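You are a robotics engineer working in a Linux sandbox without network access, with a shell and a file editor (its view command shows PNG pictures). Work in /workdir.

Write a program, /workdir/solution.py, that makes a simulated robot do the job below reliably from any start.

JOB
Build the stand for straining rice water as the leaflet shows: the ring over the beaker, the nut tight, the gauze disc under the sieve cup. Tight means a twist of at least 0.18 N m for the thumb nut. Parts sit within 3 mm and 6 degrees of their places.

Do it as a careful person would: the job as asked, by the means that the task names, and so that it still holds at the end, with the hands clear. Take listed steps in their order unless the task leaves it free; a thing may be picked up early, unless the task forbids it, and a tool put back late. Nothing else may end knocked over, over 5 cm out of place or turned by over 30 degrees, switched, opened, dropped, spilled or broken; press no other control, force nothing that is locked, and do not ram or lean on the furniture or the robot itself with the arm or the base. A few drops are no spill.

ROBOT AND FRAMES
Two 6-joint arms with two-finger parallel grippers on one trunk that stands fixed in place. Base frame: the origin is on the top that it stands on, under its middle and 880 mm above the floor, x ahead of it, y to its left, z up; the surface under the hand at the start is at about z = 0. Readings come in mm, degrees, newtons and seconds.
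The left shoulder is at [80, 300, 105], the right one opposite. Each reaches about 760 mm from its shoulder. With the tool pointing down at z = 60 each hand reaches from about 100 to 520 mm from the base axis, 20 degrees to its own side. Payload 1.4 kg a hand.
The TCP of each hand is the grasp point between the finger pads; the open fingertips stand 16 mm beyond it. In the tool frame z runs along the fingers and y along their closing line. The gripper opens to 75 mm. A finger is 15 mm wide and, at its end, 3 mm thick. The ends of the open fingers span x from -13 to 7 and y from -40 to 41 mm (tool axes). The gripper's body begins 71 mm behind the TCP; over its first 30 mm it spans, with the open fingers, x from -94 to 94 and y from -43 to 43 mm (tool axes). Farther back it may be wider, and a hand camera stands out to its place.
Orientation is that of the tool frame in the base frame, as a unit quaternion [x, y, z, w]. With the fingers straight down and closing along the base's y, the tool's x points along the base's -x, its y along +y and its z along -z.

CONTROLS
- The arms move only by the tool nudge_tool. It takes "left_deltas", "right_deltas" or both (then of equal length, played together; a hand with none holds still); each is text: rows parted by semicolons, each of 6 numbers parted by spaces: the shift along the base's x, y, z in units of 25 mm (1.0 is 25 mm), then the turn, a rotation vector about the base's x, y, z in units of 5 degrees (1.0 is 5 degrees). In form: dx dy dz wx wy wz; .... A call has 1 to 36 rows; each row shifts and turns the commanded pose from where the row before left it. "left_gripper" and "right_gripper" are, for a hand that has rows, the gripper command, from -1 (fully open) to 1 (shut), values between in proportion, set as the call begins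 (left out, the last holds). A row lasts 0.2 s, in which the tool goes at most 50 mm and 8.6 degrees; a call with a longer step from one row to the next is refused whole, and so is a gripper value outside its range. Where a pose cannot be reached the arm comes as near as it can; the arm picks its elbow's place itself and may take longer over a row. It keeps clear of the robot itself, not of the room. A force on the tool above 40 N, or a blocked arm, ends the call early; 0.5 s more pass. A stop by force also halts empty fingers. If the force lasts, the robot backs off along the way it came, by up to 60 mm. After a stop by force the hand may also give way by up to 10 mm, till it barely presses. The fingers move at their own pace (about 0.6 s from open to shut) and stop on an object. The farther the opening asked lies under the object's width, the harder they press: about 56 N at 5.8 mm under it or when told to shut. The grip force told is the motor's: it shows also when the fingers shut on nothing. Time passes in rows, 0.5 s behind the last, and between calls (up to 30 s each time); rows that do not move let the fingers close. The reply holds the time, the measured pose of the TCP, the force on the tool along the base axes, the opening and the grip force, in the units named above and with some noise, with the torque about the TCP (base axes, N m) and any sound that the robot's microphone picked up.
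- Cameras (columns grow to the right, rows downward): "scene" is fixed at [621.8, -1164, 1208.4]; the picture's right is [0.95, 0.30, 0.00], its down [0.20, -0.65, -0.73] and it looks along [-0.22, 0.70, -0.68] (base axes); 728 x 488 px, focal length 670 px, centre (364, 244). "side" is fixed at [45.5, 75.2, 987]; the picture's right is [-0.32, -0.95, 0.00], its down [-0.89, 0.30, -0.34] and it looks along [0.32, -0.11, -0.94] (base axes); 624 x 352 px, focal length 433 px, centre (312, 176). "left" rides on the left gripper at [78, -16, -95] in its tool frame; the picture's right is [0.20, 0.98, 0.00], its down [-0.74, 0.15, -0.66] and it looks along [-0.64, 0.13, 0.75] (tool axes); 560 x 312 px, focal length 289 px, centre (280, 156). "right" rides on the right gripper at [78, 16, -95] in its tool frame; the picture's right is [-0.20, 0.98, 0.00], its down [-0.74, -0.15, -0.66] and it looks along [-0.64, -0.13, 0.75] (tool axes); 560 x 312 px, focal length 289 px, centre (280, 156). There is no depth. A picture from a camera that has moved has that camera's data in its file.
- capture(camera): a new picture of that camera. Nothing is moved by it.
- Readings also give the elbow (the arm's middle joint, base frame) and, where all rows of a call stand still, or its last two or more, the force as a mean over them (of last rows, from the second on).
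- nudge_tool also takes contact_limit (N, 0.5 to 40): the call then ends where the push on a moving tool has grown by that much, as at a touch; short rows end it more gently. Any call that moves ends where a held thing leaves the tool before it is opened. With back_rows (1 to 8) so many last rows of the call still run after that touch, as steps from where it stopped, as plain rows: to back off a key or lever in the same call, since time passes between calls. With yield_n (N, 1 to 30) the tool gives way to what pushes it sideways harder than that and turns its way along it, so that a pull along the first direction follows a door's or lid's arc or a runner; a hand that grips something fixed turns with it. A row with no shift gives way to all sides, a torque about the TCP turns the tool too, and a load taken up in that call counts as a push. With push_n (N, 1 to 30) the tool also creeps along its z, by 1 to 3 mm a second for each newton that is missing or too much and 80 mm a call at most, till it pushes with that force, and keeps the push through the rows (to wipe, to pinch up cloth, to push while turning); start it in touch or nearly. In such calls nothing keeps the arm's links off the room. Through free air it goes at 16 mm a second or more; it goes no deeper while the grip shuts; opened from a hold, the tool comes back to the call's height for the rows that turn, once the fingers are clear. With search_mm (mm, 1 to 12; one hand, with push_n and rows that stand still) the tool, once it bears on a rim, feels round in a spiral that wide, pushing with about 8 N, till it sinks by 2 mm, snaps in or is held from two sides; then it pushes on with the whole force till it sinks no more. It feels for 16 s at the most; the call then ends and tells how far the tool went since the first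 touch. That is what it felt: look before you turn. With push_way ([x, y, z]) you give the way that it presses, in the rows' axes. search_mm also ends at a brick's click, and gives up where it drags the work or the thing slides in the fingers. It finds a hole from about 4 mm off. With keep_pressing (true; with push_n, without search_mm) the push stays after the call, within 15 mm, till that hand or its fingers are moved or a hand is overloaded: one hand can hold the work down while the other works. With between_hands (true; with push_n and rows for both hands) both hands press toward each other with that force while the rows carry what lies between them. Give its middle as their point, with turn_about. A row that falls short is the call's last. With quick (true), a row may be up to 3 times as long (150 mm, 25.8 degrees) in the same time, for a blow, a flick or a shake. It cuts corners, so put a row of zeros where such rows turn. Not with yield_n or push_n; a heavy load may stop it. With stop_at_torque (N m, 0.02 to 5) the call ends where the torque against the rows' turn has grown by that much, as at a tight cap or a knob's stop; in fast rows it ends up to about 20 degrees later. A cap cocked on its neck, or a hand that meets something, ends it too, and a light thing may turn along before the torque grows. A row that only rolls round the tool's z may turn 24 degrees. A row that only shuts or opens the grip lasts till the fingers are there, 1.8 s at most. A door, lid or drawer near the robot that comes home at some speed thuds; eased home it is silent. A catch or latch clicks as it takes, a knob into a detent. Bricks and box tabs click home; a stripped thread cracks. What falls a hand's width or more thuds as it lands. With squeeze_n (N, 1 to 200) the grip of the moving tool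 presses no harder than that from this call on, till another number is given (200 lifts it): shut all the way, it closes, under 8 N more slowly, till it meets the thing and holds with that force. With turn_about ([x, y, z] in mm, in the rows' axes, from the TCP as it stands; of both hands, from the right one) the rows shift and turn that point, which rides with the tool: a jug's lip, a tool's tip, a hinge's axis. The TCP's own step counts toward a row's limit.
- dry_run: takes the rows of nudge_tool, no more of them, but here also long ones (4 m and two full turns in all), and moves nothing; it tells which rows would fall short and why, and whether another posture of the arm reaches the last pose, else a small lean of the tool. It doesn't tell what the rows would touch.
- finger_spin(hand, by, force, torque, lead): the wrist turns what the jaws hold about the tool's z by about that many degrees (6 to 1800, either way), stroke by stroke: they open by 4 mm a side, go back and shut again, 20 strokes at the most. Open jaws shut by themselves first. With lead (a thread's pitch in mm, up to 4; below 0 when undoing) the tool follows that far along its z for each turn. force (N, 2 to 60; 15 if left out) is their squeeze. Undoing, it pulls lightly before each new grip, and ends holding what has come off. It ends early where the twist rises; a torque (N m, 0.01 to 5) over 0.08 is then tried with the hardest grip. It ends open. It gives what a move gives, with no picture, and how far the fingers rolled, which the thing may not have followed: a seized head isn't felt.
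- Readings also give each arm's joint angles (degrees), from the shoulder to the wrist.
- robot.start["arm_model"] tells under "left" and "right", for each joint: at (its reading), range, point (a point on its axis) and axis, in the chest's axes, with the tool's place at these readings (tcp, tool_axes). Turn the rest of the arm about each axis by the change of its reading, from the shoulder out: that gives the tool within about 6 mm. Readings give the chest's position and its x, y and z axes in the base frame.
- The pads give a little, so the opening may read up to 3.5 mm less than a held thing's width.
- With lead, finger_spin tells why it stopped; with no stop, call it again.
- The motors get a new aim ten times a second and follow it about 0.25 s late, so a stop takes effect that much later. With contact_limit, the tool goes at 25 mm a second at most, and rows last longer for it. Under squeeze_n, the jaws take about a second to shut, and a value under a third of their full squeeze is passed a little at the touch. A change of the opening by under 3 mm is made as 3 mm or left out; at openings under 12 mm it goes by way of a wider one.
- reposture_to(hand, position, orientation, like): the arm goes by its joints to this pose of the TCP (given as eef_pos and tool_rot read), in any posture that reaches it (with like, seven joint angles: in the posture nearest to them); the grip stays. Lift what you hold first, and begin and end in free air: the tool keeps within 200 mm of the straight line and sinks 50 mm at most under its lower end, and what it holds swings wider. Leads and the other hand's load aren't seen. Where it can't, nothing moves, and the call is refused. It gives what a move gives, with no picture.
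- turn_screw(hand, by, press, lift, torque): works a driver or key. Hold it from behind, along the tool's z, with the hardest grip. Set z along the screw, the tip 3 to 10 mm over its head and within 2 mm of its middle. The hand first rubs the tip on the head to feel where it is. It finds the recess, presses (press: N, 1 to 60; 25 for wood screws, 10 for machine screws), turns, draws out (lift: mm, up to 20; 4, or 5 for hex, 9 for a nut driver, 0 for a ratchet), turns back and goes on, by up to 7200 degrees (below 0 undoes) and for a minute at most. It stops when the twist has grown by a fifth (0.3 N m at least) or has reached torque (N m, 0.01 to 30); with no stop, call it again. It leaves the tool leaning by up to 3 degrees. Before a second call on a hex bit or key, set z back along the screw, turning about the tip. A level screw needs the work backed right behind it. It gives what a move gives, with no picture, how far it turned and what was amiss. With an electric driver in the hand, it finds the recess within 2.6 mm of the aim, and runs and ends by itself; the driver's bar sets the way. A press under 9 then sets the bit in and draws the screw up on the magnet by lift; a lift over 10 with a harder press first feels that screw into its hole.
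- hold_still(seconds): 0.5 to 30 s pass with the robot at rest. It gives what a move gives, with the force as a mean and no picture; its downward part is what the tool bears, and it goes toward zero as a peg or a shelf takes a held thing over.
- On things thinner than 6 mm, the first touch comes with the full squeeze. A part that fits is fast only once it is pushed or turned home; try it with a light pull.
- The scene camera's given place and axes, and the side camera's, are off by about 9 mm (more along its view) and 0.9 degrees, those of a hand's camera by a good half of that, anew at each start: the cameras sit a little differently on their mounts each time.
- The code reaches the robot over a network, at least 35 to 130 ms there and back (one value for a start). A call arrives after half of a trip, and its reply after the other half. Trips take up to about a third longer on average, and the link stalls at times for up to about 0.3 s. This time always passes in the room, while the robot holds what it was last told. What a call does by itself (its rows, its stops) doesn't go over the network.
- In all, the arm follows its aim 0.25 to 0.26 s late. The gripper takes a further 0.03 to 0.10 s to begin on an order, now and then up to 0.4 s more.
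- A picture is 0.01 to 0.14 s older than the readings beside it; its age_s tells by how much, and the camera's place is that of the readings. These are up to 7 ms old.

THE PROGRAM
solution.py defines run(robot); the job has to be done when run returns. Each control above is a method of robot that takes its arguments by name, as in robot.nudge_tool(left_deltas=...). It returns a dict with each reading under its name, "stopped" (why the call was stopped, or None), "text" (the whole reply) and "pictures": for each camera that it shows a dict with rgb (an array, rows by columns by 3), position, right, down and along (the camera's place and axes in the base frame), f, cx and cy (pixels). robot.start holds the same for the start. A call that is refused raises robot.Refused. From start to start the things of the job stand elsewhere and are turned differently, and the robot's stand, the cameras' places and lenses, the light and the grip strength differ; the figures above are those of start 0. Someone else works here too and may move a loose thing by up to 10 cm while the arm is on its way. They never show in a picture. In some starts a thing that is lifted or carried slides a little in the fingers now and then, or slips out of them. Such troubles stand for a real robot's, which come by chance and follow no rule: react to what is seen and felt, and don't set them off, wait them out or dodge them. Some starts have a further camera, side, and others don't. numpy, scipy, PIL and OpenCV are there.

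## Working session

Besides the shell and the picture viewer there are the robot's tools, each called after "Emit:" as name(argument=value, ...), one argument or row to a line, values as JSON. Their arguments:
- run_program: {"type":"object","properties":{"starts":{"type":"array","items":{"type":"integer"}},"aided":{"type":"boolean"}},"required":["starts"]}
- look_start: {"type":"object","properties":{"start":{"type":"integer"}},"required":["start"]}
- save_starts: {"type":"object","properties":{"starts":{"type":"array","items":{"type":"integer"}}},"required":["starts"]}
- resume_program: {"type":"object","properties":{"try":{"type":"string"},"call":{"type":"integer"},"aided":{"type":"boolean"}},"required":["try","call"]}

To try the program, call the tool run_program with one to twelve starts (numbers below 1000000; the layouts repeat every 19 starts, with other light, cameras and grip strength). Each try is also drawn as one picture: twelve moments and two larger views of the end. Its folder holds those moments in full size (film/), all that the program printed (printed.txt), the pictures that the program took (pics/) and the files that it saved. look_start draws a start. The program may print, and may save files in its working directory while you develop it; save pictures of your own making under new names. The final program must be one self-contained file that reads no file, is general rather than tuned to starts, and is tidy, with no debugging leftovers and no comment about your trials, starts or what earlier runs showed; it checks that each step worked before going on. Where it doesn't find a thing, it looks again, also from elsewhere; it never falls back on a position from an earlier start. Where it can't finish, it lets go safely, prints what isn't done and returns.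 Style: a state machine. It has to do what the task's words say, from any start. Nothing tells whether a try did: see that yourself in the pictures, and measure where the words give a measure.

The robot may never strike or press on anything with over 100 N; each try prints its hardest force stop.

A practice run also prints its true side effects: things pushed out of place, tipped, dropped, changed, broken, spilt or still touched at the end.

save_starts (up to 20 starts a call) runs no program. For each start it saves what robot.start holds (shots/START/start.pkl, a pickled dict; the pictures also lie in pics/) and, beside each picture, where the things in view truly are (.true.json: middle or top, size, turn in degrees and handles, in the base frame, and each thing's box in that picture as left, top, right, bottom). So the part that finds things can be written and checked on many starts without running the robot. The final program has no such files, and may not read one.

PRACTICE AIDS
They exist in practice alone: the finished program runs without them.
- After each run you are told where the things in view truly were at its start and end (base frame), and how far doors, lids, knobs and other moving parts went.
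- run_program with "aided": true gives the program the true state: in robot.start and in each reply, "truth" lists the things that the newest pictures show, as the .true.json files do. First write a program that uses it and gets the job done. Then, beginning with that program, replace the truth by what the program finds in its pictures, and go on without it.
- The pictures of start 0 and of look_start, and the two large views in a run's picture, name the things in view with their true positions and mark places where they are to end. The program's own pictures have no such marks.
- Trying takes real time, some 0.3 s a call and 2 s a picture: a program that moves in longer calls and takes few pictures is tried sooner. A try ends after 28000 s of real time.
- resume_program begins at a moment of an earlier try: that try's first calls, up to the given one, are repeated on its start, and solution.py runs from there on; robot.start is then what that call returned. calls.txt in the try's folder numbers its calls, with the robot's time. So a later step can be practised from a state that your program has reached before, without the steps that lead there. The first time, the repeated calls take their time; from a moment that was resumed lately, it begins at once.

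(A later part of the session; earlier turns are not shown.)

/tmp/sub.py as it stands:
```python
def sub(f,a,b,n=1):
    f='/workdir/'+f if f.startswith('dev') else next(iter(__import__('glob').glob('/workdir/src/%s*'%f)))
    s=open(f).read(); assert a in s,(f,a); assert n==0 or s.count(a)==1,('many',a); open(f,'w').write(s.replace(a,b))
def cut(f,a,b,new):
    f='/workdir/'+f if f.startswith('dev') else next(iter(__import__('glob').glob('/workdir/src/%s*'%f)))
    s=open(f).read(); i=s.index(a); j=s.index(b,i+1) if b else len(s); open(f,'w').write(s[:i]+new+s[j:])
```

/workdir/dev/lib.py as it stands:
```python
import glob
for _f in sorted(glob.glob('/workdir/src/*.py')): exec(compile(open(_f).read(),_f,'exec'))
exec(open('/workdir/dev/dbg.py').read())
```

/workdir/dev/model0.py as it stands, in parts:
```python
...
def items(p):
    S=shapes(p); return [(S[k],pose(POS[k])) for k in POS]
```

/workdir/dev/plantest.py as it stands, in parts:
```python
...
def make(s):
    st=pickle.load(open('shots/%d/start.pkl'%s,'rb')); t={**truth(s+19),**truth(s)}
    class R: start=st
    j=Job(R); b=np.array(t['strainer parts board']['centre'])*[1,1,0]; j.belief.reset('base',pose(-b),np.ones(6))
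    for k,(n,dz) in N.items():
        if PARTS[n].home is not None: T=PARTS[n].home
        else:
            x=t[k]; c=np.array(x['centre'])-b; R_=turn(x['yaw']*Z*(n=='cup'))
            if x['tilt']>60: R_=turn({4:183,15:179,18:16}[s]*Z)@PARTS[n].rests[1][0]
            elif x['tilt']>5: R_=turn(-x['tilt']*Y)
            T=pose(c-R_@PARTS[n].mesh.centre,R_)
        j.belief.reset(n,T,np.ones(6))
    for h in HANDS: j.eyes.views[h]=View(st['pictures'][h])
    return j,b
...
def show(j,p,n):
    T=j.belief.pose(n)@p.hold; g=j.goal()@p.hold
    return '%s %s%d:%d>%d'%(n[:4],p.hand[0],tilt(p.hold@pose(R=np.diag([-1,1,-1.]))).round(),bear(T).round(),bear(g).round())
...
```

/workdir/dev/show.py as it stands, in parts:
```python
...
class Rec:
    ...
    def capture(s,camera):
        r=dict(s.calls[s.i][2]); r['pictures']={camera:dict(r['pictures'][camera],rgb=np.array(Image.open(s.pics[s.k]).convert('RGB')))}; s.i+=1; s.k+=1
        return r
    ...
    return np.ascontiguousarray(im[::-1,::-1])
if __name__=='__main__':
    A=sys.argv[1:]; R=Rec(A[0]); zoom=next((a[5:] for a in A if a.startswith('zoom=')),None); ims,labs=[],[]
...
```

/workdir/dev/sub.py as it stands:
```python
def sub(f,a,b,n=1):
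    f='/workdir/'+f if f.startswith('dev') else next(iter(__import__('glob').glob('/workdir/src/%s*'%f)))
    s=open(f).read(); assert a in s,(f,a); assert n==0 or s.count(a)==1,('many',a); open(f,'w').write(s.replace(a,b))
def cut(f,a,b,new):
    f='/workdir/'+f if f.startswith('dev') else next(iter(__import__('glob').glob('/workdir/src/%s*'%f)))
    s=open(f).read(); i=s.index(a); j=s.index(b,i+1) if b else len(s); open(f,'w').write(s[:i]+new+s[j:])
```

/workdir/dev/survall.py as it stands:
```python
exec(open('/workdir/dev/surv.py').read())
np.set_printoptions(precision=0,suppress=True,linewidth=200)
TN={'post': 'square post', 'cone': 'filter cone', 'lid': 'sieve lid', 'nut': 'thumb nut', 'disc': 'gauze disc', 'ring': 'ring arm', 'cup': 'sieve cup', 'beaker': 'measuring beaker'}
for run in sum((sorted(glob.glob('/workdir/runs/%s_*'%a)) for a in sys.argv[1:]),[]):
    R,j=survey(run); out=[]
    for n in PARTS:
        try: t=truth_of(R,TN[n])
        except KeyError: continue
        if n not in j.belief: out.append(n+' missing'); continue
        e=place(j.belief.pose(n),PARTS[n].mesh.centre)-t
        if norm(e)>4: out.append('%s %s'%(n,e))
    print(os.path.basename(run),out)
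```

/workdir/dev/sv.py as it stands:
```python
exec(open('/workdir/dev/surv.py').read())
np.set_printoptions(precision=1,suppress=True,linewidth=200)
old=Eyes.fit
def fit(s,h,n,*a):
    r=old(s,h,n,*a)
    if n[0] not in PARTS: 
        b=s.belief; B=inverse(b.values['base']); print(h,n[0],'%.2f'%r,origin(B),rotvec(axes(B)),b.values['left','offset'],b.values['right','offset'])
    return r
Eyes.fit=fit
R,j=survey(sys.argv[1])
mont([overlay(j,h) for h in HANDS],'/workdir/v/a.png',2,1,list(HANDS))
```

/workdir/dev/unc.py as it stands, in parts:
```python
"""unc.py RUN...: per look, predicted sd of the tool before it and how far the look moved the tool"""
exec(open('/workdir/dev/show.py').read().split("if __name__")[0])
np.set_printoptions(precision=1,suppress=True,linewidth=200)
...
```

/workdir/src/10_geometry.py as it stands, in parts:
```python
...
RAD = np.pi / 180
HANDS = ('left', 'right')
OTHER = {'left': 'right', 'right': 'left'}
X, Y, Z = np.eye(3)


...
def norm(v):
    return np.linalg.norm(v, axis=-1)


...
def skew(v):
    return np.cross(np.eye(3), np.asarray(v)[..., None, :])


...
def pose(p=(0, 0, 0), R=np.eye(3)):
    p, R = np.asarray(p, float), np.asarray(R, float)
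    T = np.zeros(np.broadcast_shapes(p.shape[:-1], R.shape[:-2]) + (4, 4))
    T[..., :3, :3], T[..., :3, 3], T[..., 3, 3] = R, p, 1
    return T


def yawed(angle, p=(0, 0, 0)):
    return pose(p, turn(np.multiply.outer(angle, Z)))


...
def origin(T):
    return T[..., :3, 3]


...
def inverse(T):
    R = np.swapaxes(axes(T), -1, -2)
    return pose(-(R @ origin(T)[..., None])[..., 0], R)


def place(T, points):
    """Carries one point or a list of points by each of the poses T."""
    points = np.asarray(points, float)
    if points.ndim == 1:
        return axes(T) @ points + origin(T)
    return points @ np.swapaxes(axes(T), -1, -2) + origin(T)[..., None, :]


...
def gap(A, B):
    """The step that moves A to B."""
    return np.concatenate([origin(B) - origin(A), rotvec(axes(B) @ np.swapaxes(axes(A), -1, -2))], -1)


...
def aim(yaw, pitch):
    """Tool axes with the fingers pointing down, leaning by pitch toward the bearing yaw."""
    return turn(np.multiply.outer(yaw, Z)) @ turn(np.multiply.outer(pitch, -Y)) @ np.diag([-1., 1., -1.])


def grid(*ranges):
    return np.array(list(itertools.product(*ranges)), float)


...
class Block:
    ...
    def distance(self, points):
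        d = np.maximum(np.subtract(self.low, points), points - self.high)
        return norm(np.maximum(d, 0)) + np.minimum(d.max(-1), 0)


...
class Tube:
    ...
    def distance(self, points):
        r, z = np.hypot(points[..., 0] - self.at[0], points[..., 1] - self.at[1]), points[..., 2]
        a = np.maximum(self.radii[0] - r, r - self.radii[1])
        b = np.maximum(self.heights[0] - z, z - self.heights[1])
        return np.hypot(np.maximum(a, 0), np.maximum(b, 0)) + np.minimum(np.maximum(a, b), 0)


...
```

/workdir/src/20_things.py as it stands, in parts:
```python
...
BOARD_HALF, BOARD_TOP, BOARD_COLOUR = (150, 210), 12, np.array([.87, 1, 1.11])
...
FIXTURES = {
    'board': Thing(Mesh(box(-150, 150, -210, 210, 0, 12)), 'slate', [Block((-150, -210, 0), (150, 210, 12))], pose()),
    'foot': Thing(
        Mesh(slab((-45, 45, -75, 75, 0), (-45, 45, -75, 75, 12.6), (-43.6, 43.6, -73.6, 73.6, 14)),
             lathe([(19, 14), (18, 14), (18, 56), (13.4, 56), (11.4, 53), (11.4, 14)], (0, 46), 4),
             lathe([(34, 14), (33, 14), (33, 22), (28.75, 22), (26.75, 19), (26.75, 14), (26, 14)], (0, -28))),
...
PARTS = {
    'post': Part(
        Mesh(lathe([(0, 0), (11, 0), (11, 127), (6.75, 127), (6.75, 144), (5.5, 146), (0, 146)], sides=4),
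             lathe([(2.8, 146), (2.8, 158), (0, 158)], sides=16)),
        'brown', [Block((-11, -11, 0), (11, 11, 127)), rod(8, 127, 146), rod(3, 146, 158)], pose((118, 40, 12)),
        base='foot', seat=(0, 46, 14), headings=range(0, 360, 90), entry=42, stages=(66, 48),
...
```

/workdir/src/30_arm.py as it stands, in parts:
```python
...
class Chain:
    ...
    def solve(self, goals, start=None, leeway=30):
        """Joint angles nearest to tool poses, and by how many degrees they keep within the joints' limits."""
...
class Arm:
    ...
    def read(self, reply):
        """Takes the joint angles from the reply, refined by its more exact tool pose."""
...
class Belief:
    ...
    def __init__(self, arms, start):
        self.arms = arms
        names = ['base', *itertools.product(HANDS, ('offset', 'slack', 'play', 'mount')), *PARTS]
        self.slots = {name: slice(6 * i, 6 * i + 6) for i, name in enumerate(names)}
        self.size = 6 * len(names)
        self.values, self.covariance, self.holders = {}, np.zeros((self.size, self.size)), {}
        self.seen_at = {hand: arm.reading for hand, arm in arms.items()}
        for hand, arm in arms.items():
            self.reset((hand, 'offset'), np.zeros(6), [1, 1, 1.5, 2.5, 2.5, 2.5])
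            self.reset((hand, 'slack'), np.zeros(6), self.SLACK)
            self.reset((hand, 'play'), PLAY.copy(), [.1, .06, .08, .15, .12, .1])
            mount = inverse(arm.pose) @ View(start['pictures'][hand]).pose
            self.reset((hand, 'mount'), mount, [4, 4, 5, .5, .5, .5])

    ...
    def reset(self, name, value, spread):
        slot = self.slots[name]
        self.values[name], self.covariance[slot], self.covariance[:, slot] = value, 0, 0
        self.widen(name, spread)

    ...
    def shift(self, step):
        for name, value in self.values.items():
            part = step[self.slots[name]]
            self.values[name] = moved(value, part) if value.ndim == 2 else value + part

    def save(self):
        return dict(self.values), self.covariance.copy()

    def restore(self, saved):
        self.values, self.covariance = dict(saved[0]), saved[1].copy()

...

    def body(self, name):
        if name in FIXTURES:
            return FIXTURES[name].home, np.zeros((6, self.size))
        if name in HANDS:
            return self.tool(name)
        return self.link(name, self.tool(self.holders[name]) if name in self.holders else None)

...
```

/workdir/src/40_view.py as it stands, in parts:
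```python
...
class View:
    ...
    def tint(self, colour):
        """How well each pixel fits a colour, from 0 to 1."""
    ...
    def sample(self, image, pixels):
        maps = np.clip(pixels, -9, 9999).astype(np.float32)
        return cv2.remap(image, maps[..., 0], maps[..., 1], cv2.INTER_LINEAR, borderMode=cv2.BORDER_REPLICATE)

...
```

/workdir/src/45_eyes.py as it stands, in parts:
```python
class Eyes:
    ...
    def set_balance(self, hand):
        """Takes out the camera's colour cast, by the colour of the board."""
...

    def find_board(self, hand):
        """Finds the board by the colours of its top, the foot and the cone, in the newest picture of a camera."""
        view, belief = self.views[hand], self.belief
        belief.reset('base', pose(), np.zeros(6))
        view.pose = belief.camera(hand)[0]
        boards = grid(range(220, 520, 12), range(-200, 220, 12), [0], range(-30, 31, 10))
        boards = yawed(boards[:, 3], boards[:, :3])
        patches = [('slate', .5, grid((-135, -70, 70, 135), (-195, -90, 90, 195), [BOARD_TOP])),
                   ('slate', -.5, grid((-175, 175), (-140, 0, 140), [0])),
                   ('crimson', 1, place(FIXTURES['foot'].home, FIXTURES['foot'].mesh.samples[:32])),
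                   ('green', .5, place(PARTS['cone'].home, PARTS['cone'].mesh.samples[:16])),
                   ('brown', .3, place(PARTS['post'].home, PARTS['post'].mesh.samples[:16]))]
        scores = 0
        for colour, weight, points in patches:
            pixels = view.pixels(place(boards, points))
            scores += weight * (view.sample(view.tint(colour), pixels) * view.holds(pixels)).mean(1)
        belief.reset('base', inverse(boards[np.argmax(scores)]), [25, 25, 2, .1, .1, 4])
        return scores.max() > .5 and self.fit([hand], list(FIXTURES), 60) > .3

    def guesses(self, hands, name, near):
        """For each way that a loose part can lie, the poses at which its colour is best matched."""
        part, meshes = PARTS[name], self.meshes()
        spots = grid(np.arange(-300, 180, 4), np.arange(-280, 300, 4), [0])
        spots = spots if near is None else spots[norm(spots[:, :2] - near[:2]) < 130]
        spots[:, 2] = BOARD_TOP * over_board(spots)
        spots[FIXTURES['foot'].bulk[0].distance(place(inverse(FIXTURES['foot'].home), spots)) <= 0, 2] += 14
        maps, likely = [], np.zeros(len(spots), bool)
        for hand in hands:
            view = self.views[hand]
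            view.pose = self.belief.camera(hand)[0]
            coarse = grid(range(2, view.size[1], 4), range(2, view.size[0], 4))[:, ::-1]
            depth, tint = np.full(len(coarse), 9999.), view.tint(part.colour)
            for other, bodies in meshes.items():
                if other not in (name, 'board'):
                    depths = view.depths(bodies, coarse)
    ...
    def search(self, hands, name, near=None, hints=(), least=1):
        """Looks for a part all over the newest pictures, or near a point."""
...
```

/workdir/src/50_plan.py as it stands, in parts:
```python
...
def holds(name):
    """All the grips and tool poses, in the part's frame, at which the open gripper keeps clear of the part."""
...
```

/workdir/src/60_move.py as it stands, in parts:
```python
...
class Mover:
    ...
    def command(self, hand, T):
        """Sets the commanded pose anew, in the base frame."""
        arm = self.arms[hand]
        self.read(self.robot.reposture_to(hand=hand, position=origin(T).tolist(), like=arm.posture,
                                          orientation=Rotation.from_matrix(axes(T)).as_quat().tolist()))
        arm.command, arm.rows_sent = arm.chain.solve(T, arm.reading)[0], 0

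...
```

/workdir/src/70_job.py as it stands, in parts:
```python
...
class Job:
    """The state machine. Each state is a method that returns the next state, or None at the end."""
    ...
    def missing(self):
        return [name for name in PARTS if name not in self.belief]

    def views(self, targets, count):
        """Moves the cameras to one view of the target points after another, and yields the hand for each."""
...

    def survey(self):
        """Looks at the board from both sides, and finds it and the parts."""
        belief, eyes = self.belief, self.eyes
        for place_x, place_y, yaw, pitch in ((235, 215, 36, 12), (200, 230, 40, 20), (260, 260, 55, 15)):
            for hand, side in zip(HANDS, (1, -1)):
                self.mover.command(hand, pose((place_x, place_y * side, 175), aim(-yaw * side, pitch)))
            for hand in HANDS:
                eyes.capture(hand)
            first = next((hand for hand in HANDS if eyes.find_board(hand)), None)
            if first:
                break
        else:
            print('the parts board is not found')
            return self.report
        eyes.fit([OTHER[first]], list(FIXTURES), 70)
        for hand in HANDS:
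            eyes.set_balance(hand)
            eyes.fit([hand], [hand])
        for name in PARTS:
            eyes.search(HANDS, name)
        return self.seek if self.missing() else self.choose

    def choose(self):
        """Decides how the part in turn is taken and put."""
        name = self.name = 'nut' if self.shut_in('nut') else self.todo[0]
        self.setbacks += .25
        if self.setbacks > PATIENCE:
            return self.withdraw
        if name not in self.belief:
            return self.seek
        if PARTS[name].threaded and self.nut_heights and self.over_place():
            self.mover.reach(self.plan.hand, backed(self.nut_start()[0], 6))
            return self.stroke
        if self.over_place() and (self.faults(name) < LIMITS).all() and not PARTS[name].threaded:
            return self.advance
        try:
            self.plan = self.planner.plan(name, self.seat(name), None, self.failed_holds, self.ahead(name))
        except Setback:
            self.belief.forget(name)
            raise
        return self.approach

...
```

```bash
cd /workdir && cat src/40_view.py
```

```text
# ---------------------------------------------------------------------------------------------------- pictures

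# hue, its spread, and the saturations between which a pixel comes to count as that colour
HUES = {'crimson': (345, 12, .3, .45), 'green': (132, 20, .25, .4), 'yellow': (57, 9, .28, .42),
        'brown': (23, 8, .28, .42), 'gold': (41, 9, .38, .52), 'wood': (32, 9, .18, .3), 'slate': (208, 20, .08, .15)}


class View:
    """One picture, with its camera's pose in the board's frame."""

    def __init__(self, picture, balance=(1, 1, 1)):
        self.raw = cv2.GaussianBlur(picture['rgb'].astype(np.float32), (0, 0), .6)
        self.size = np.array(self.raw.shape[1::-1])
        self.focal, self.centre = picture['f'], np.array([picture['cx'], picture['cy']]) - .5
        frame = np.array([picture['right'], picture['down'], picture['along']]).T
        self.pose = pose(picture['position'], Rotation.from_matrix(frame).as_matrix())
        self.balance(balance)

    def balance(self, gains):
        self.image, self.tints = self.raw * np.float32(gains), {}
        self.hsv = cv2.cvtColor(self.image / 255, cv2.COLOR_RGB2HSV)

    def tint(self, colour):
        """How well each pixel fits a colour, from 0 to 1."""
        if colour not in self.tints:
            hue, saturation, value = cv2.split(self.hsv)
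            if colour in HUES:
                middle, spread, low, high = HUES[colour]
                fit = ramp(abs(wrap(hue - middle)), 2.2 * spread, spread) * ramp(saturation, low, high)
                fit *= ramp(value, .18, .28) if colour == 'slate' else ramp(value, .05, .1)
            elif colour == 'pale':
                fit = ramp(saturation, .2, .12) * (1 - self.tint('slate')) * ramp(value, .22, .36)
            elif colour == 'clear':
                fit = np.full_like(value, .6)
            elif colour == 'dark':
                fit = ramp(saturation, .35, .2) * ramp(value, .55, .35)
            else:
                blue = self.image[..., 2] - self.image[..., 0]
                dent = cv2.morphologyEx(self.image[..., 0], cv2.MORPH_BLACKHAT, np.ones((5, 5), np.uint8))
                fit = ramp(dent / (self.image[..., 0] + dent + 15), .025, .11) * ramp(blue / (value * 255 + 10), .1, .25)
            self.tints[colour] = fit.astype(np.float32)
        return self.tints[colour]

    def local(self, points):
        return (points - origin(self.pose)) @ axes(self.pose)

    def pixels(self, points):
        local = self.local(points)
        return local[..., :2] / np.maximum(local[..., 2:], 1e-3) * self.focal + self.centre

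    def holds(self, pixels, margin=3):
        return ((pixels > margin) & (pixels < self.size - 1 - margin)).all(-1)

    def sample(self, image, pixels):
        maps = np.clip(pixels, -9, 9999).astype(np.float32)
        return cv2.remap(image, maps[..., 0], maps[..., 1], cv2.INTER_LINEAR, borderMode=cv2.BORDER_REPLICATE)

    def enlarge(self, values):
        """Picture of the values of every fourth pixel."""
        return np.float32(values).reshape(self.size[1] // 4, -1).repeat(4, 0).repeat(4, 1)

    def may_show(self, mesh, T):
        local = self.local(place(T, mesh.centre))
        slope = self.size / 2 / self.focal
        return ((abs(local[:2]) - slope * local[2]) / np.hypot(1, slope) < mesh.radius).all()

    def depths(self, bodies, pixels):
        """Depth of the nearest of the bodies (mesh, pose) at each pixel."""
        rays = np.c_[(pixels - self.centre) / self.focal, np.ones(len(pixels))]
        nearest = np.full(len(rays), np.inf)
        for mesh, T in bodies:
            if not self.may_show(mesh, T):
                continue
            M = inverse(self.pose) @ T
            quads, normals = place(M, mesh.corners)[mesh.quads], mesh.normals @ axes(M).T
            offsets = (normals * place(M, mesh.middles)).sum(1)
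            front = (offsets < 0) & (quads[..., 2].max(1) > 5)
            if not front.any():
                continue
            quads, normals, offsets = quads[front], normals[front], offsets[front]
            flat = quads[..., :2] / np.maximum(quads[..., 2:], 1e-3)
            low, high = flat.min(1), flat.max(1)
            near = np.flatnonzero(((rays[:, :2] >= low.min(0)) & (rays[:, :2] <= high.max(0))).all(1))
            u, v = rays[near, :1], rays[near, 1:2]
            i, j = np.nonzero((u >= low[:, 0]) & (u <= high[:, 0]) & (v >= low[:, 1]) & (v <= high[:, 1]))
            i = near[i]
            inside = ((np.cross(quads, np.roll(quads, -1, 1))[j] * rays[i, None]).sum(2) <= 1e-9).all(1)
            i, j = i[inside], j[inside]
            np.minimum.at(nearest, i, offsets[j] / np.minimum((normals[j] * rays[i]).sum(1), -1e-9))
        return nearest

    def trace(self, starts, ends, outer, bodies, spacing):
        """Evenly spaced visible points on edges: their places, pixels, picture normals and silhouette flags."""
        reach = norm((starts + ends) / 2 - origin(self.pose))
        lengths = np.minimum(norm(self.pixels(starts) - self.pixels(ends)),
                             1.5 * self.focal * norm(starts - ends) / reach)
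        total = np.r_[0, np.cumsum(lengths)]
        marks = np.arange(spacing / 2, total[-1], spacing)
        edge = np.searchsorted(total, marks) - 1
        along = (ends - starts)[edge]
        points = starts[edge] + along * ((marks - total[edge]) / lengths[edge])[:, None]
        pixels, depth = self.pixels(points), self.local(points)[:, 2]
        normals = unit(self.pixels(points + 1e-3 * along) - pixels)[:, ::-1] * [1, -1]
        keep = np.flatnonzero((depth > 20) & self.holds(pixels))
        probes = pixels[keep] + .15 * normals[keep] * outer[edge[keep], None]
        keep = keep[self.depths(bodies, probes) > depth[keep] - 1]
        return points[keep], pixels[keep], normals[keep], outer[edge[keep]]

    def profiles(self, image, pixels, normals, offsets):
        tangents = normals[:, ::-1] * [-1, 1]
        lines = pixels[:, None] + offsets[:, None] * normals[:, None]
        return sum(self.sample(image, lines + shift * tangents[:, None]) for shift in (-1.2, 0, 1.2)) / 3

    def matches(self, pixels, normals, outer, colour, reach):
        """Offsets along the normals at which the picture shows a fitting edge or line, and their weights."""
        offsets = np.arange(-reach - 3, reach + 3.1, .5)
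        if colour == 'line':
            red = self.profiles(self.image[..., 0], pixels, normals, offsets)
            strength = np.minimum(red[:, :-8], red[:, 8:]) - red[:, 4:-4]
            strength = 200 * np.maximum(strength, 0) / (red[:, 4:-4] + 40)
            weight = self.profiles(self.tint('line'), pixels, normals, offsets)[:, 4:-4] * .8 + .2
        else:
            rgb = self.profiles(self.image, pixels, normals, offsets)
            strength = norm(rgb[:, 5:-3] - rgb[:, 3:-5])
            tint = self.profiles(self.tint(colour), pixels, normals, offsets)
            inside, outside = tint[:, :-8], tint[:, 8:]
            weight = np.where(outer[:, None], (.25 + .75 * inside) * (1 - .4 * outside),
                              .1 + .6 * np.maximum(inside, outside))
        left, middle, right = strength[:, :-2], strength[:, 1:-1], strength[:, 2:]
        shift = .25 * (left - right) / np.minimum(left - 2 * middle + right, -1e-6)
        score = ((middle > left) & (middle >= right)) * weight[:, 1:-1] * middle ** 2 / (middle ** 2 + 64)
        best = np.argsort(-score, 1)[:, :int(min(8, 2 + reach / 4))]
        return np.take_along_axis(offsets[5:-5] + np.clip(shift, -1, 1), best, 1), np.take_along_axis(score, best, 1)

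    def slopes(self, points, normals):
        """How far the points move along their picture normals for a twist of their body."""
        local = self.local(points)
        push = np.c_[normals, -(normals * local[:, :2]).sum(1) / local[:, 2]] * (self.focal / local[:, 2:])
        push = push @ axes(self.pose).T
        return np.c_[push, np.cross(points, push)]


def robust_fit(slopes, offsets, weights, mean, starts, scales, gain=.15):
    """Linear fit to ambiguous matches under a unit normal prior, from many starts: solution and information."""
    size = len(mean)
    x = mean + np.random.default_rng(0).normal(size=(starts, size))
    x[0] = 0
    products = (slopes[:, :, None] * slopes[:, None]).reshape(len(slopes), -1)
    for scale in scales:
        misses = offsets - (x @ slopes.T)[..., None]
        fits = weights * np.exp(-.5 * (misses / scale) ** 2)
        total = fits.sum(2)
        trust = total / (total + .2) * gain / scale ** 2
        pull = (trust * (fits * misses).sum(2) / (total + 1e-9)) @ slopes + mean - x
        information = (trust @ products).reshape(-1, size, size) + np.eye(size)
        x = x + np.linalg.solve(information, pull[..., None])[..., 0]
    misses = offsets - (x @ slopes.T)[..., None]
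    fits = (weights * np.exp(-.5 * (misses / max(scales[-1], 1)) ** 2)).max(2)
    best = np.argmax(2 * gain * fits.sum(1) - .5 * ((x - mean) ** 2).sum(1))
    return x[best], information[best]
```

```bash
cd /workdir && cp -r src dev/src_024 && python3 - <<'EOF'
exec(open('/workdir/dev/sub.py').read())
# --- belief: pose measurement
sub('30','''    def body(self, name):''','''    def observe(self, hand, T):
        """Kalman update from a rough pose of a camera."""
        camera, S = self.camera(hand)
        H = np.vstack([S[:3] - skew(origin(camera)) @ S[3:], S[3:] / RAD])
        gain = np.linalg.solve(H @ self.covariance @ H.T + np.diag([9, 9, 9, .5, .5, .5]), H @ self.covariance).T
        self.shift(gain @ gap(camera, T))
        self.covariance = self.covariance - gain @ H @ self.covariance

    def body(self, name):''')
cut('45','    def find_board','    def guesses','''    def find_board(self, hand):
        """Takes a picture and finds the board in it by the colours of its top, the foot, the cone and the post."""
        view, belief = self.capture(hand), self.belief
        before = belief.save()
        belief.reset('base', pose(), np.zeros(6))
        view.pose = belief.camera(hand)[0]
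        boards = grid(range(220, 520, 12), range(-200, 220, 12), [0], range(-15, 16, 5))
        boards = yawed(boards[:, 3], boards[:, :3])
        patches = [('slate', .5, grid((-135, -70, 70, 135), (-195, -90, 90, 195), [BOARD_TOP])),
                   ('slate', -.5, grid((-175, 175), (-140, 0, 140), [0])),
                   ('crimson', 1, place(FIXTURES['foot'].home, FIXTURES['foot'].mesh.samples[:32])),
                   ('green', .5, place(PARTS['cone'].home, PARTS['cone'].mesh.samples[:16])),
                   ('brown', .3, place(PARTS['post'].home, PARTS['post'].mesh.samples[:16]))]
        scores = 0
        for colour, weight, points in patches:
            pixels = view.pixels(place(boards, points))
            scores += weight * (view.sample(view.tint(colour), pixels) * view.holds(pixels)).mean(1)
        fits = []
        for board in boards[np.argsort(-scores)[:12:3]]:
            belief.reset('base', inverse(board), [25, 25, 2, .1, .1, 4])
            fits.append((self.fit([hand], list(FIXTURES), 60), belief.camera(hand)[0]))
            belief.restore(before)
        match, camera = max(fits, key=lambda fit: fit[0])
        if match < .33:
            return False
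        for _ in range(2):
            belief.observe(hand, camera)
        self.fit([hand], list(FIXTURES))
        self.set_balance(hand)
        self.fit([hand], [hand])
        return True

''')
cut('70','    def survey','    def choose','''    def survey(self):
        """Looks at the board from both sides, and finds it and the parts."""
        found = []
        for x, y, yaw, pitch in ((235, 215, 36, 12), (200, 230, 40, 20), (260, 260, 55, 15), (240, 150, 25, 15)):
            for hand, side in zip(HANDS, (1, -1)):
                if hand not in found:
                    self.mover.command(hand, pose((x, y * side, 175), aim(-yaw * side, pitch)))
                    found += [hand] * self.eyes.find_board(hand)
        if not found:
            print('the parts board is not found')
            return self.report
        for name in PARTS:
            self.eyes.search(found, name)
        return self.seek if self.missing() else self.choose

''')
sub('30','''        for hand, arm in arms.items():
            self.reset((hand, 'offset')''','''        self.reset('base', pose((-360, 0, 0)), [150, 150, 2, .1, .1, 1.5])
        for hand, arm in arms.items():
            self.reset((hand, 'offset')''')
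sub('45','''        maps, likely = [], np.zeros(len(spots), bool)''','''        spots = spots[FIXTURES['holder'].bulk[0].distance(spots - origin(FIXTURES['holder'].home)) > 3]
        maps, likely = [], np.zeros(len(spots), bool)''')
EOF
cat > dev/surv.py <<'EOF'
"""replays the survey of a recorded run"""
exec(open('/workdir/dev/show.py').read().split("if __name__")[0])
class Replay(Rec):
    Refused=RuntimeError
    def reposture_to(s,**k):
        h=k['hand']; s.used[h]=s.used.get(h,0)+1
        idx=[i for i,c in enumerate(s.calls[:16]) if c[0]=='capture' and c[1]['camera']==h]
        caps=[i for i,c in enumerate(s.calls[:16]) if c[0]=='capture']
        s.i=idx[0]; s.k=caps.index(s.i); return s.calls[s.i][2]
def survey(run):
    R=Replay(run); R.used={}; j=Job(R); j.survey(); return R,j
def truth_of(R,name='measuring beaker'):
    t={x['name']:x for c in R.calls[:6] if isinstance(c[2],dict) and c[2].get('truth') for x in (c[2]['truth']['things'] if isinstance(c[2]['truth'],dict) else c[2]['truth'])}
    return np.array(t[name]['centre'])-np.array(t['strainer parts board']['centre'])*[1,1,0]
EOF
python3 dev/sv.py 024_start11; sed -i 's/    print(os.path.basename(run),out)/    B=inverse(j.belief.values["base"]); print(os.path.basename(run),R.used,origin(B),"%.1f"%rotvec(axes(B))[2],out)/' dev/survall.py; (python3 dev/survall.py 021 023 > /tmp/a.txt & python3 dev/survall.py 024 020 > /tmp/b.txt; wait); cat /tmp/a.txt /tmp/b.txt
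```

```text
Traceback (most recent call last):
  File "/workdir/dev/sv.py", line 10, in <module>
    R,j=survey(sys.argv[1])
        ~~~~~~^^^^^^^^^^^^^
  File "<string>", line 11, in survey
  File "/workdir/src/70_job.py", line 147, in survey
    self.mover.command(hand, pose((x, y * side, 175), aim(-yaw * side, pitch)))
    ~~~~~~~~~~~~~~~~~~^^^^^^^^^^^^^^^^^^^^^^^^^^^^^^^^^^^^^^^^^^^^^^^^^^^^^^^^^
  File "/workdir/src/60_move.py", line 26, in command
    self.read(self.robot.reposture_to(hand=hand, position=origin(T).tolist(), like=arm.posture,
    ~~~~~~~~~^^^^^^^^^^^^^^^^^^^^^^^^^^^^^^^^^^^^^^^^^^^^^^^^^^^^^^^^^^^^^^^^^^^^^^^^^^^^^^^^^^
  File "/workdir/src/60_move.py", line 21, in read
    arm.read(reply)
    ~~~~~~~~^^^^^^^
  File "/workdir/src/30_arm.py", line 79, in read
    self.pose = pose(reply[hand + '_eef_pos'], Rotation.from_quat(reply[hand + '_tool_rot']).as_matrix())
                     ~~~~~^^^^^^^^^^^^^^^^^^^
KeyError: 'left_eef_pos'
Traceback (most recent call last):
  File "/workdir/dev/survall.py", line 5, in <module>
    R,j=survey(run); out=[]
        ~~~~~~^^^^^
  File "<string>", line 11, in survey
  File "/workdir/src/70_job.py", line 147, in survey
    self.mover.command(hand, pose((x, y * side, 175), aim(-yaw * side, pitch)))
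    ~~~~~~~~~~~~~~~~~~^^^^^^^^^^^^^^^^^^^^^^^^^^^^^^^^^^^^^^^^^^^^^^^^^^^^^^^^^
  File "/workdir/src/60_move.py", line 26, in command
    self.read(self.robot.reposture_to(hand=hand, position=origin(T).tolist(), like=arm.posture,
    ~~~~~~~~~^^^^^^^^^^^^^^^^^^^^^^^^^^^^^^^^^^^^^^^^^^^^^^^^^^^^^^^^^^^^^^^^^^^^^^^^^^^^^^^^^^
  File "/workdir/src/60_move.py", line 21, in read
    arm.read(reply)
    ~~~~~~~~^^^^^^^
  File "/workdir/src/30_arm.py", line 79, in read
    self.pose = pose(reply[hand + '_eef_pos'], Rotation.from_quat(reply[hand + '_tool_rot']).as_matrix())
                     ~~~~~^^^^^^^^^^^^^^^^^^^
KeyError: 'left_eef_pos'
Traceback (most recent call last):
  File "/workdir/dev/survall.py", line 5, in <module>
    R,j=survey(run); out=[]
        ~~~~~~^^^^^
  File "<string>", line 11, in survey
  File "/workdir/src/70_job.py", line 147, in survey
    self.mover.command(hand, pose((x, y * side, 175), aim(-yaw * side, pitch)))
    ~~~~~~~~~~~~~~~~~~^^^^^^^^^^^^^^^^^^^^^^^^^^^^^^^^^^^^^^^^^^^^^^^^^^^^^^^^^
  File "/workdir/src/60_move.py", line 26, in command
    self.read(self.robot.reposture_to(hand=hand, position=origin(T).tolist(), like=arm.posture,
    ~~~~~~~~~^^^^^^^^^^^^^^^^^^^^^^^^^^^^^^^^^^^^^^^^^^^^^^^^^^^^^^^^^^^^^^^^^^^^^^^^^^^^^^^^^^
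  File "/workdir/src/60_move.py", line 21, in read
    arm.read(reply)
    ~~~~~~~~^^^^^^^
  File "/workdir/src/30_arm.py", line 79, in read
    self.pose = pose(reply[hand + '_eef_pos'], Rotation.from_quat(reply[hand + '_tool_rot']).as_matrix())
                     ~~~~~^^^^^^^^^^^^^^^^^^^
KeyError: 'left_eef_pos'
```

```bash
cd /workdir && python3 - <<'EOF'
exec(open('/workdir/dev/sub.py').read())
sub('70','''            for hand, side in zip(HANDS, (1, -1)):
                if hand not in found:
                    self.mover.command(hand, pose((x, y * side, 175), aim(-yaw * side, pitch)))
                    found += [hand] * self.eyes.find_board(hand)
''','''            lost = [hand for hand in HANDS if hand not in found]
            for hand in lost:
                self.mover.command(hand, pose((x, y * SIDE[hand], 175), aim(-yaw * SIDE[hand], pitch)))
            found += [hand for hand in lost if self.eyes.find_board(hand)]
''')
sub('10',"OTHER = {'left': 'right', 'right': 'left'}\n","OTHER = {'left': 'right', 'right': 'left'}\nSIDE = {'left': 1, 'right': -1}\n")
cut('dev/surv.py','    def reposture_to','def survey','''    def reposture_to(s,**k):
        h=k['hand']; s.used[h]=s.used.get(h,0)+1; return s.calls[2][2]
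    def capture(s,camera):
        s.k=HANDS.index(camera); s.i=3+s.k; return Rec.capture(s,camera)
''')
EOF
python3 dev/sv.py 024_start11; (python3 dev/survall.py 021 023 > /tmp/a.txt & python3 dev/survall.py 024 020 > /tmp/b.txt; wait); cat /tmp/a.txt /tmp/b.txt
```

```text
['left'] board 0.50 [401.8 106.3  -0.1] [-0.  -0.   4.8] [-0.3  0.4  0.3  0.8  2.4  1.8] [0. 0. 0. 0. 0. 0.]
['left'] board 0.51 [407.3 113.1  -0.1] [-0.  -0.   7.5] [-0.4  0.5  0.3  0.7  2.8  4.2] [0. 0. 0. 0. 0. 0.]
['left'] board 0.50 [405.5 111.8  -0.1] [-0.  -0.   6.9] [-0.4  0.4  0.3  0.8  2.7  3.6] [0. 0. 0. 0. 0. 0.]
['left'] board 0.50 [394.8  98.8  -0. ] [-0.  -0.   1.9] [ 0.   0.2  0.4  0.9  2.  -0.7] [0. 0. 0. 0. 0. 0.]
['left'] board 0.50 [390.9  94.1   0. ] [-0.   0.   0.6] [ 0.2  0.2  0.4  1.   1.8 -1.8] [0. 0. 0. 0. 0. 0.]
['left'] left 0.54 [383.9  99.    0.1] [-0.  -0.   0.5] [ 0.2  0.2  0.5  0.9  2.1 -1.8] [ 0.  0. -0. -0. -0.  0.]
['right'] board 0.07 [ 355.2 -174.1    0. ] [ -0.    0.  -13.7] [ 0.2  0.2  0.5  0.9  2.1 -1.8] [ 0.  -0.4 -0.6 -1.7 -0.1 -0.7]
['right'] board 0.10 [ 362.8 -180.7    0. ] [ 0.  -0.  -5.5] [ 0.2  0.2  0.5  0.9  2.1 -1.8] [-0.1  0.1  0.4  1.  -0.4  1.5]
['right'] board 0.07 [ 331.7 -208.1   -0.1] [0. 0. 6.] [ 0.2  0.2  0.5  0.9  2.1 -1.8] [-0.1 -0.1 -0.4 -0.7  0.9  0.7]
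['right'] board 0.10 [ 363.6 -182.9   -0.1] [ 0.  -0.  -5.8] [ 0.2  0.2  0.5  0.9  2.1 -1.8] [-0.2  0.1  0.2  1.3 -0.1  1.8]
['right'] board 0.10 [ 364.  -181.9   -0.1] [ 0.  -0.  -6.2] [ 0.2  0.2  0.5  0.9  2.1 -1.8] [-0.3  0.2  0.2  1.1 -0.2  2.4]
['right'] board 0.10 [ 378.6 -162.2   -0.2] [ 0.   0.  -0.8] [ 0.2  0.2  0.5  0.9  2.1 -1.8] [-0.  -0.2 -0.2  0.7 -0.2  0.8]
['right'] board 0.08 [ 354.2 -182.3    0. ] [-0.  -0.  -6.1] [ 0.2  0.2  0.5  0.9  2.1 -1.8] [-0.1  0.2  0.5  1.4 -0.8  1.5]
['right'] board 0.10 [ 363.4 -180.2    0. ] [ 0.  -0.  -5.9] [ 0.2  0.2  0.5  0.9  2.1 -1.8] [-0.2  0.1  0.3  0.9 -0.4  2.2]
['right'] board 0.10 [ 366.5 -171.8    0.2] [-0.  -0.  -6.2] [ 0.2  0.2  0.5  0.9  2.1 -1.8] [-0.2  0.2  0.5  0.1 -0.9  2. ]
['right'] board 0.10 [ 362.8 -182.    -0.1] [ 0.  -0.  -5.6] [ 0.2  0.2  0.5  0.9  2.1 -1.8] [-0.2  0.1  0.2  1.3 -0.2  1.9]
['right'] board 0.10 [ 375.7 -164.1   -0. ] [-0.   0.  -4.4] [ 0.2  0.2  0.5  0.9  2.1 -1.8] [-0.2 -0.1 -0.1  0.  -0.6  2.2]
['right'] board 0.10 [ 381.2 -163.4   -0.1] [ 0.   0.  -1.1] [ 0.2  0.2  0.5  0.9  2.1 -1.8] [-0.1 -0.2 -0.2  0.5 -0.   1. ]
['right'] board 0.11 [ 372.2 -171.3   -0.3] [ 0.   0.  -5.1] [ 0.2  0.2  0.5  0.9  2.1 -1.8] [-0.3  0.  -0.2  1.3 -0.3  2.6]
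['right'] board 0.07 [ 331.5 -170.8   -0.2] [ -0.   -0.  -12.9] [ 0.2  0.2  0.5  0.9  2.1 -1.8] [-0.3 -0.1 -0.5 -0.2 -0.7  1.6]
['right'] board 0.11 [ 365.4 -174.5   -0. ] [-0.   0.  -0.2] [ 0.2  0.2  0.5  0.9  2.1 -1.8] [ 0.2 -0.   0.3  1.1  0.1 -1.3]
['right'] board 0.10 [ 363.6 -180.6    0. ] [ 0.  0. -2.] [ 0.2  0.2  0.5  0.9  2.1 -1.8] [0.  0.  0.4 1.2 0.2 0.1]
021_start1 {'left': 1, 'right': 1} [398.  -5.   1.] -0.6 []
021_start18 {'left': 1, 'right': 1} [393. -53.   0.] -0.2 []
021_start2 {'left': 1, 'right': 1} [336. -54.   0.] 0.6 ['lid missing']
021_start4 {'left': 1, 'right': 1} [383.   0.  -0.] 1.0 ['beaker missing']
023_start16 {'left': 1, 'right': 1} [386.  -6.   0.] -0.1 []
023_start18 {'left': 1, 'right': 1} [394. -52.   0.] -0.1 []
023_start2 {'left': 1, 'right': 1} [336. -54.   0.] 0.6 ['lid missing']
023_start4 {'left': 1, 'right': 1} [386.  -1.  -1.] 0.6 ['beaker missing']
024_start11 {'left': 1, 'right': 4} [383.  99.   0.] 0.5 ['disc missing', 'cup missing']
024_start3 {'left': 4, 'right': 1} [386.  -8.   0.] -0.0 ['cone missing']
024_start4 {'left': 1, 'right': 1} [384.  -0.  -0.] 0.9 ['beaker missing']
024_start5 {'left': 1, 'right': 3} [394.  46.   0.] -0.3 ['beaker missing']
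024_start7 {'left': 1, 'right': 1} [334. -55.   0.] -0.8 []
024_start9 {'left': 4, 'right': 1} [333.  -5.  -0.] -0.1 ['beaker missing']
020_start1 {'left': 1, 'right': 1} [398.  -5.   0.] -0.6 []
020_start15 {'left': 1, 'right': 4} [395.  46.   0.] -0.2 ['beaker missing', 'cup [ -8. -16.   0.]']
020_start18 {'left': 1, 'right': 1} [393. -53.   0.] -0.2 []
020_start4 {'left': 1, 'right': 1} [383.  -0.  -0.] 0.9 ['beaker missing']
```

```bash
cd /workdir && python3 - <<'EOF'
exec(open('/workdir/dev/sub.py').read())
cut('45','    def find_board','    def guesses','''    def find_board(self, hand, reach):
        """Finds the board in a camera's newest picture, so far from where it is expected, first by its colours."""
        view, belief = self.views[hand], self.belief
        before, expected = belief.save(), origin(inverse(belief.values['base']))
        belief.reset('base', pose(), np.zeros(6))
        view.pose = belief.camera(hand)[0]
        shifts = np.arange(-reach, reach + 1, 12)
        boards = grid(shifts, shifts, [0], range(-10, 11, 5))
        boards = yawed(boards[:, 3], boards[:, :3] + expected)
        patches = [('slate', .5, grid((-135, -70, 70, 135), (-195, -90, 90, 195), [BOARD_TOP])),
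                   ('slate', -.5, grid((-175, 175), (-140, 0, 140), [0])),
                   ('crimson', 1, place(FIXTURES['foot'].home, FIXTURES['foot'].mesh.samples[:32])),
                   ('green', .5, place(PARTS['cone'].home, PARTS['cone'].mesh.samples[:16])),
                   ('brown', .3, place(PARTS['post'].home, PARTS['post'].mesh.samples[:16]))]
        scores, fits = 0, []
        for colour, weight, points in patches:
            pixels = view.pixels(place(boards, points))
            scores += weight * (view.sample(view.tint(colour), pixels) * view.holds(pixels)).mean(1)
        for _ in range(6):
            board = boards[np.argmax(scores)]
            scores[norm(origin(boards) - origin(board)) < reach / 4] = -1
            belief.reset('base', inverse(board), [20, 20, 2, .1, .1, 3])
            fits.append((self.fit([hand], list(FIXTURES), 60), belief.camera(hand)[0]))
            belief.restore(before)
        match, camera = max(fits, key=lambda fit: fit[0])
        if match < .33:
            return False
        belief.observe(hand, camera)
        self.fit([hand], list(FIXTURES))
        self.set_balance(hand)
        self.fit([hand], [hand])
        return True

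''')
sub('70','''            found += [hand for hand in lost if self.eyes.find_board(hand)]
''','''            for hand in lost:
                self.eyes.capture(hand)
            for hand in lost + lost[:-1]:
                if hand not in found and self.eyes.find_board(hand, 60 if found else 192):
                    found.append(hand)
''')
EOF
python3 dev/sv.py 024_start11; (python3 dev/survall.py 021 023 019 > /tmp/a.txt & python3 dev/survall.py 024 020 > /tmp/b.txt; wait); cat /tmp/a.txt /tmp/b.txt
```

```text
['left'] board 0.50 [403.3 107.   -0.1] [-0.  -0.   5.4] [-0.2  0.5  0.3  0.7  2.5  2.3] [0. 0. 0. 0. 0. 0.]
['left'] board 0.50 [383.1  88.1   0.1] [ 0.   0.  -2.6] [ 0.4 -0.   0.4  1.2  1.4 -4.6] [0. 0. 0. 0. 0. 0.]
['left'] board 0.18 [403.7  11.   -0.1] [-0.   0.   6.2] [-0.2 -0.1  0.2  1.3 -0.1  1.8] [0. 0. 0. 0. 0. 0.]
['left'] board 0.16 [440.2  91.4  -0.2] [ -0.    0.  -10.9] [ 0.  -0.3 -0.4  0.2  1.1 -1.4] [0. 0. 0. 0. 0. 0.]
['left'] board 0.24 [435.8  79.8  -0.4] [-0.  -0.  10.3] [-0.4  0.1 -0.8  0.1 -0.6  1.4] [0. 0. 0. 0. 0. 0.]
['left'] board 0.42 [406.7 102.   -0.2] [-0.  -0.   7.5] [-0.2  0.6  0.   0.8  1.8  3.4] [0. 0. 0. 0. 0. 0.]
['left'] board 0.50 [390.8  94.2   0. ] [-0.   0.   0.5] [ 0.2  0.2  0.4  1.   1.8 -1.8] [0. 0. 0. 0. 0. 0.]
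['left'] left 0.56 [383.9  98.9   0.1] [-0.  -0.   0.5] [ 0.2  0.2  0.5  0.9  2.1 -1.8] [-0.  0.  0. -0. -0.  0.]
['right'] board 0.12 [360.  108.8   0.5] [-0.  0.  8.] [ 0.2  0.2  0.5  0.9  2.1 -1.8] [ 0.4 -0.2  0.2 -2.  -0.7 -2.5]
['right'] board 0.11 [366.1  96.    0. ] [0.  0.  9.5] [ 0.2  0.2  0.5  0.9  2.1 -1.8] [ 0.1 -0.2 -0.5 -0.9  1.2 -1. ]
['right'] board 0.31 [385.1  97.8  -0.3] [0.  0.  0.7] [ 0.2  0.2  0.5  0.9  2.1 -1.8] [ 0.4 -0.8 -1.1 -0.2  0.9 -2.4]
['right'] board 0.14 [371.3  89.1  -0.1] [0.  0.  6.5] [ 0.2  0.2  0.5  0.9  2.1 -1.8] [ 0.2 -0.4 -0.4  0.6  0.8 -1.7]
['right'] board 0.11 [359.7  67.9   0.1] [0. 0. 7.] [ 0.2  0.2  0.5  0.9  2.1 -1.8] [ 0.  -0.2  0.1  0.8  2.7 -1.1]
['right'] board 0.28 [383.3 113.6  -0.1] [-0.   0.  -0.7] [ 0.2  0.2  0.5  0.9  2.1 -1.8] [ 0.4 -0.4 -0.6 -0.5 -1.4 -1.3]
['right'] board 0.29 [384.8  99.3  -0.3] [0.  0.  0.5] [ 0.2  0.2  0.5  0.9  2.1 -1.8] [ 0.4 -0.7 -1.  -0.3  0.8 -1.9]
['right'] board 0.18 [367.2 118.5  -0.1] [-0.   0.   6.9] [ 0.2  0.2  0.5  0.9  2.1 -1.8] [ 0.6 -0.4 -0.6 -0.5 -1.1 -3.8]
['right'] board 0.11 [354.8  80.5   0.3] [-0.   0.  10.4] [ 0.2  0.2  0.5  0.9  2.1 -1.8] [ 0.1 -0.2  0.2 -0.8  1.6 -1.5]
['right'] board 0.14 [371.7 114.1   0.2] [-0.   0.   8.1] [ 0.2  0.2  0.5  0.9  2.1 -1.8] [ 0.4 -0.4 -0.5 -2.2  0.2 -3. ]
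['right'] board 0.34 [395.2  95.8  -0.4] [ 0.   0.  -0.1] [ 0.2  0.2  0.5  0.9  2.1 -1.8] [ 0.2 -0.6 -1.3 -0.6  1.5 -1.7]
['right'] board 0.10 [355.7  66.7   0.2] [-0.   0.  11.4] [ 0.2  0.2  0.5  0.9  2.1 -1.8] [ 0.  -0.2  0.2 -0.5  3.  -1.5]
['right'] board 0.33 [386.9 100.   -0.4] [0.  0.  1.1] [ 0.1  0.5  0.4  0.6  2.1 -1.4] [ 0.5 -0.7 -1.2 -0.5  1.3 -2.4]
['right'] right 0.44 [388.1  98.3  -0.1] [-0.   0.   1.3] [ 0.4  0.8  0.1  0.5  2.2 -0.9] [ 0.9 -0.3 -0.4 -1.9  1.5 -2.3]
021_start1 {'left': 1, 'right': 1} [398.  -5.   0.] -0.5 []
021_start18 {'left': 1, 'right': 1} [393. -53.   0.] -0.3 []
021_start2 {'left': 1, 'right': 1} [336. -54.   0.] 0.6 ['lid missing']
021_start4 {'left': 1, 'right': 1} [383.   0.  -0.] 1.0 ['beaker missing']
023_start16 {'left': 1, 'right': 1} [388.  -6.   0.] 0.0 []
023_start18 {'left': 1, 'right': 1} [394. -53.  -0.] -0.1 []
023_start2 {'left': 1, 'right': 1} [336. -54.   0.] 0.6 ['lid missing']
023_start4 {'left': 1, 'right': 1} [384.  -0.  -0.] 0.9 ['beaker missing']
019_start0 {'left': 1, 'right': 1} [395.  -7.  -0.] -0.5 ['ring missing']
019_start1 {'left': 1, 'right': 1} [398.  -5.   1.] -0.4 []
019_start2 {'left': 1, 'right': 1} [337. -54.  -0.] 0.6 ['lid missing']
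019_start5 {'left': 1, 'right': 1} [394.  45.   0.] -0.4 ['beaker missing']
024_start11 {'left': 1, 'right': 2} [389.  99.  -0.] 1.4 []
024_start3 {'left': 4, 'right': 1} [386.  -8.  -0.] -0.0 ['cone missing']
024_start4 {'left': 1, 'right': 1} [384.  -0.  -0.] 0.9 ['beaker missing']
024_start5 {'left': 1, 'right': 1} [394.  45.   0.] -0.3 ['beaker missing']
024_start7 {'left': 1, 'right': 1} [332. -55.   0.] -0.7 []
024_start9 {'left': 4, 'right': 1} [333.  -6.  -0.] -0.2 ['beaker missing', 'cone missing', 'lid missing']
020_start1 {'left': 1, 'right': 1} [398.  -5.   0.] -0.6 []
020_start15 {'left': 1, 'right': 4} [395.  47.   0.] -0.2 ['beaker missing', 'cup [ -7. -15.   0.]']
020_start18 {'left': 1, 'right': 1} [393. -53.   0.] -0.1 []
020_start4 {'left': 1, 'right': 1} [384.  -0.  -0.] 0.9 ['beaker missing']
```

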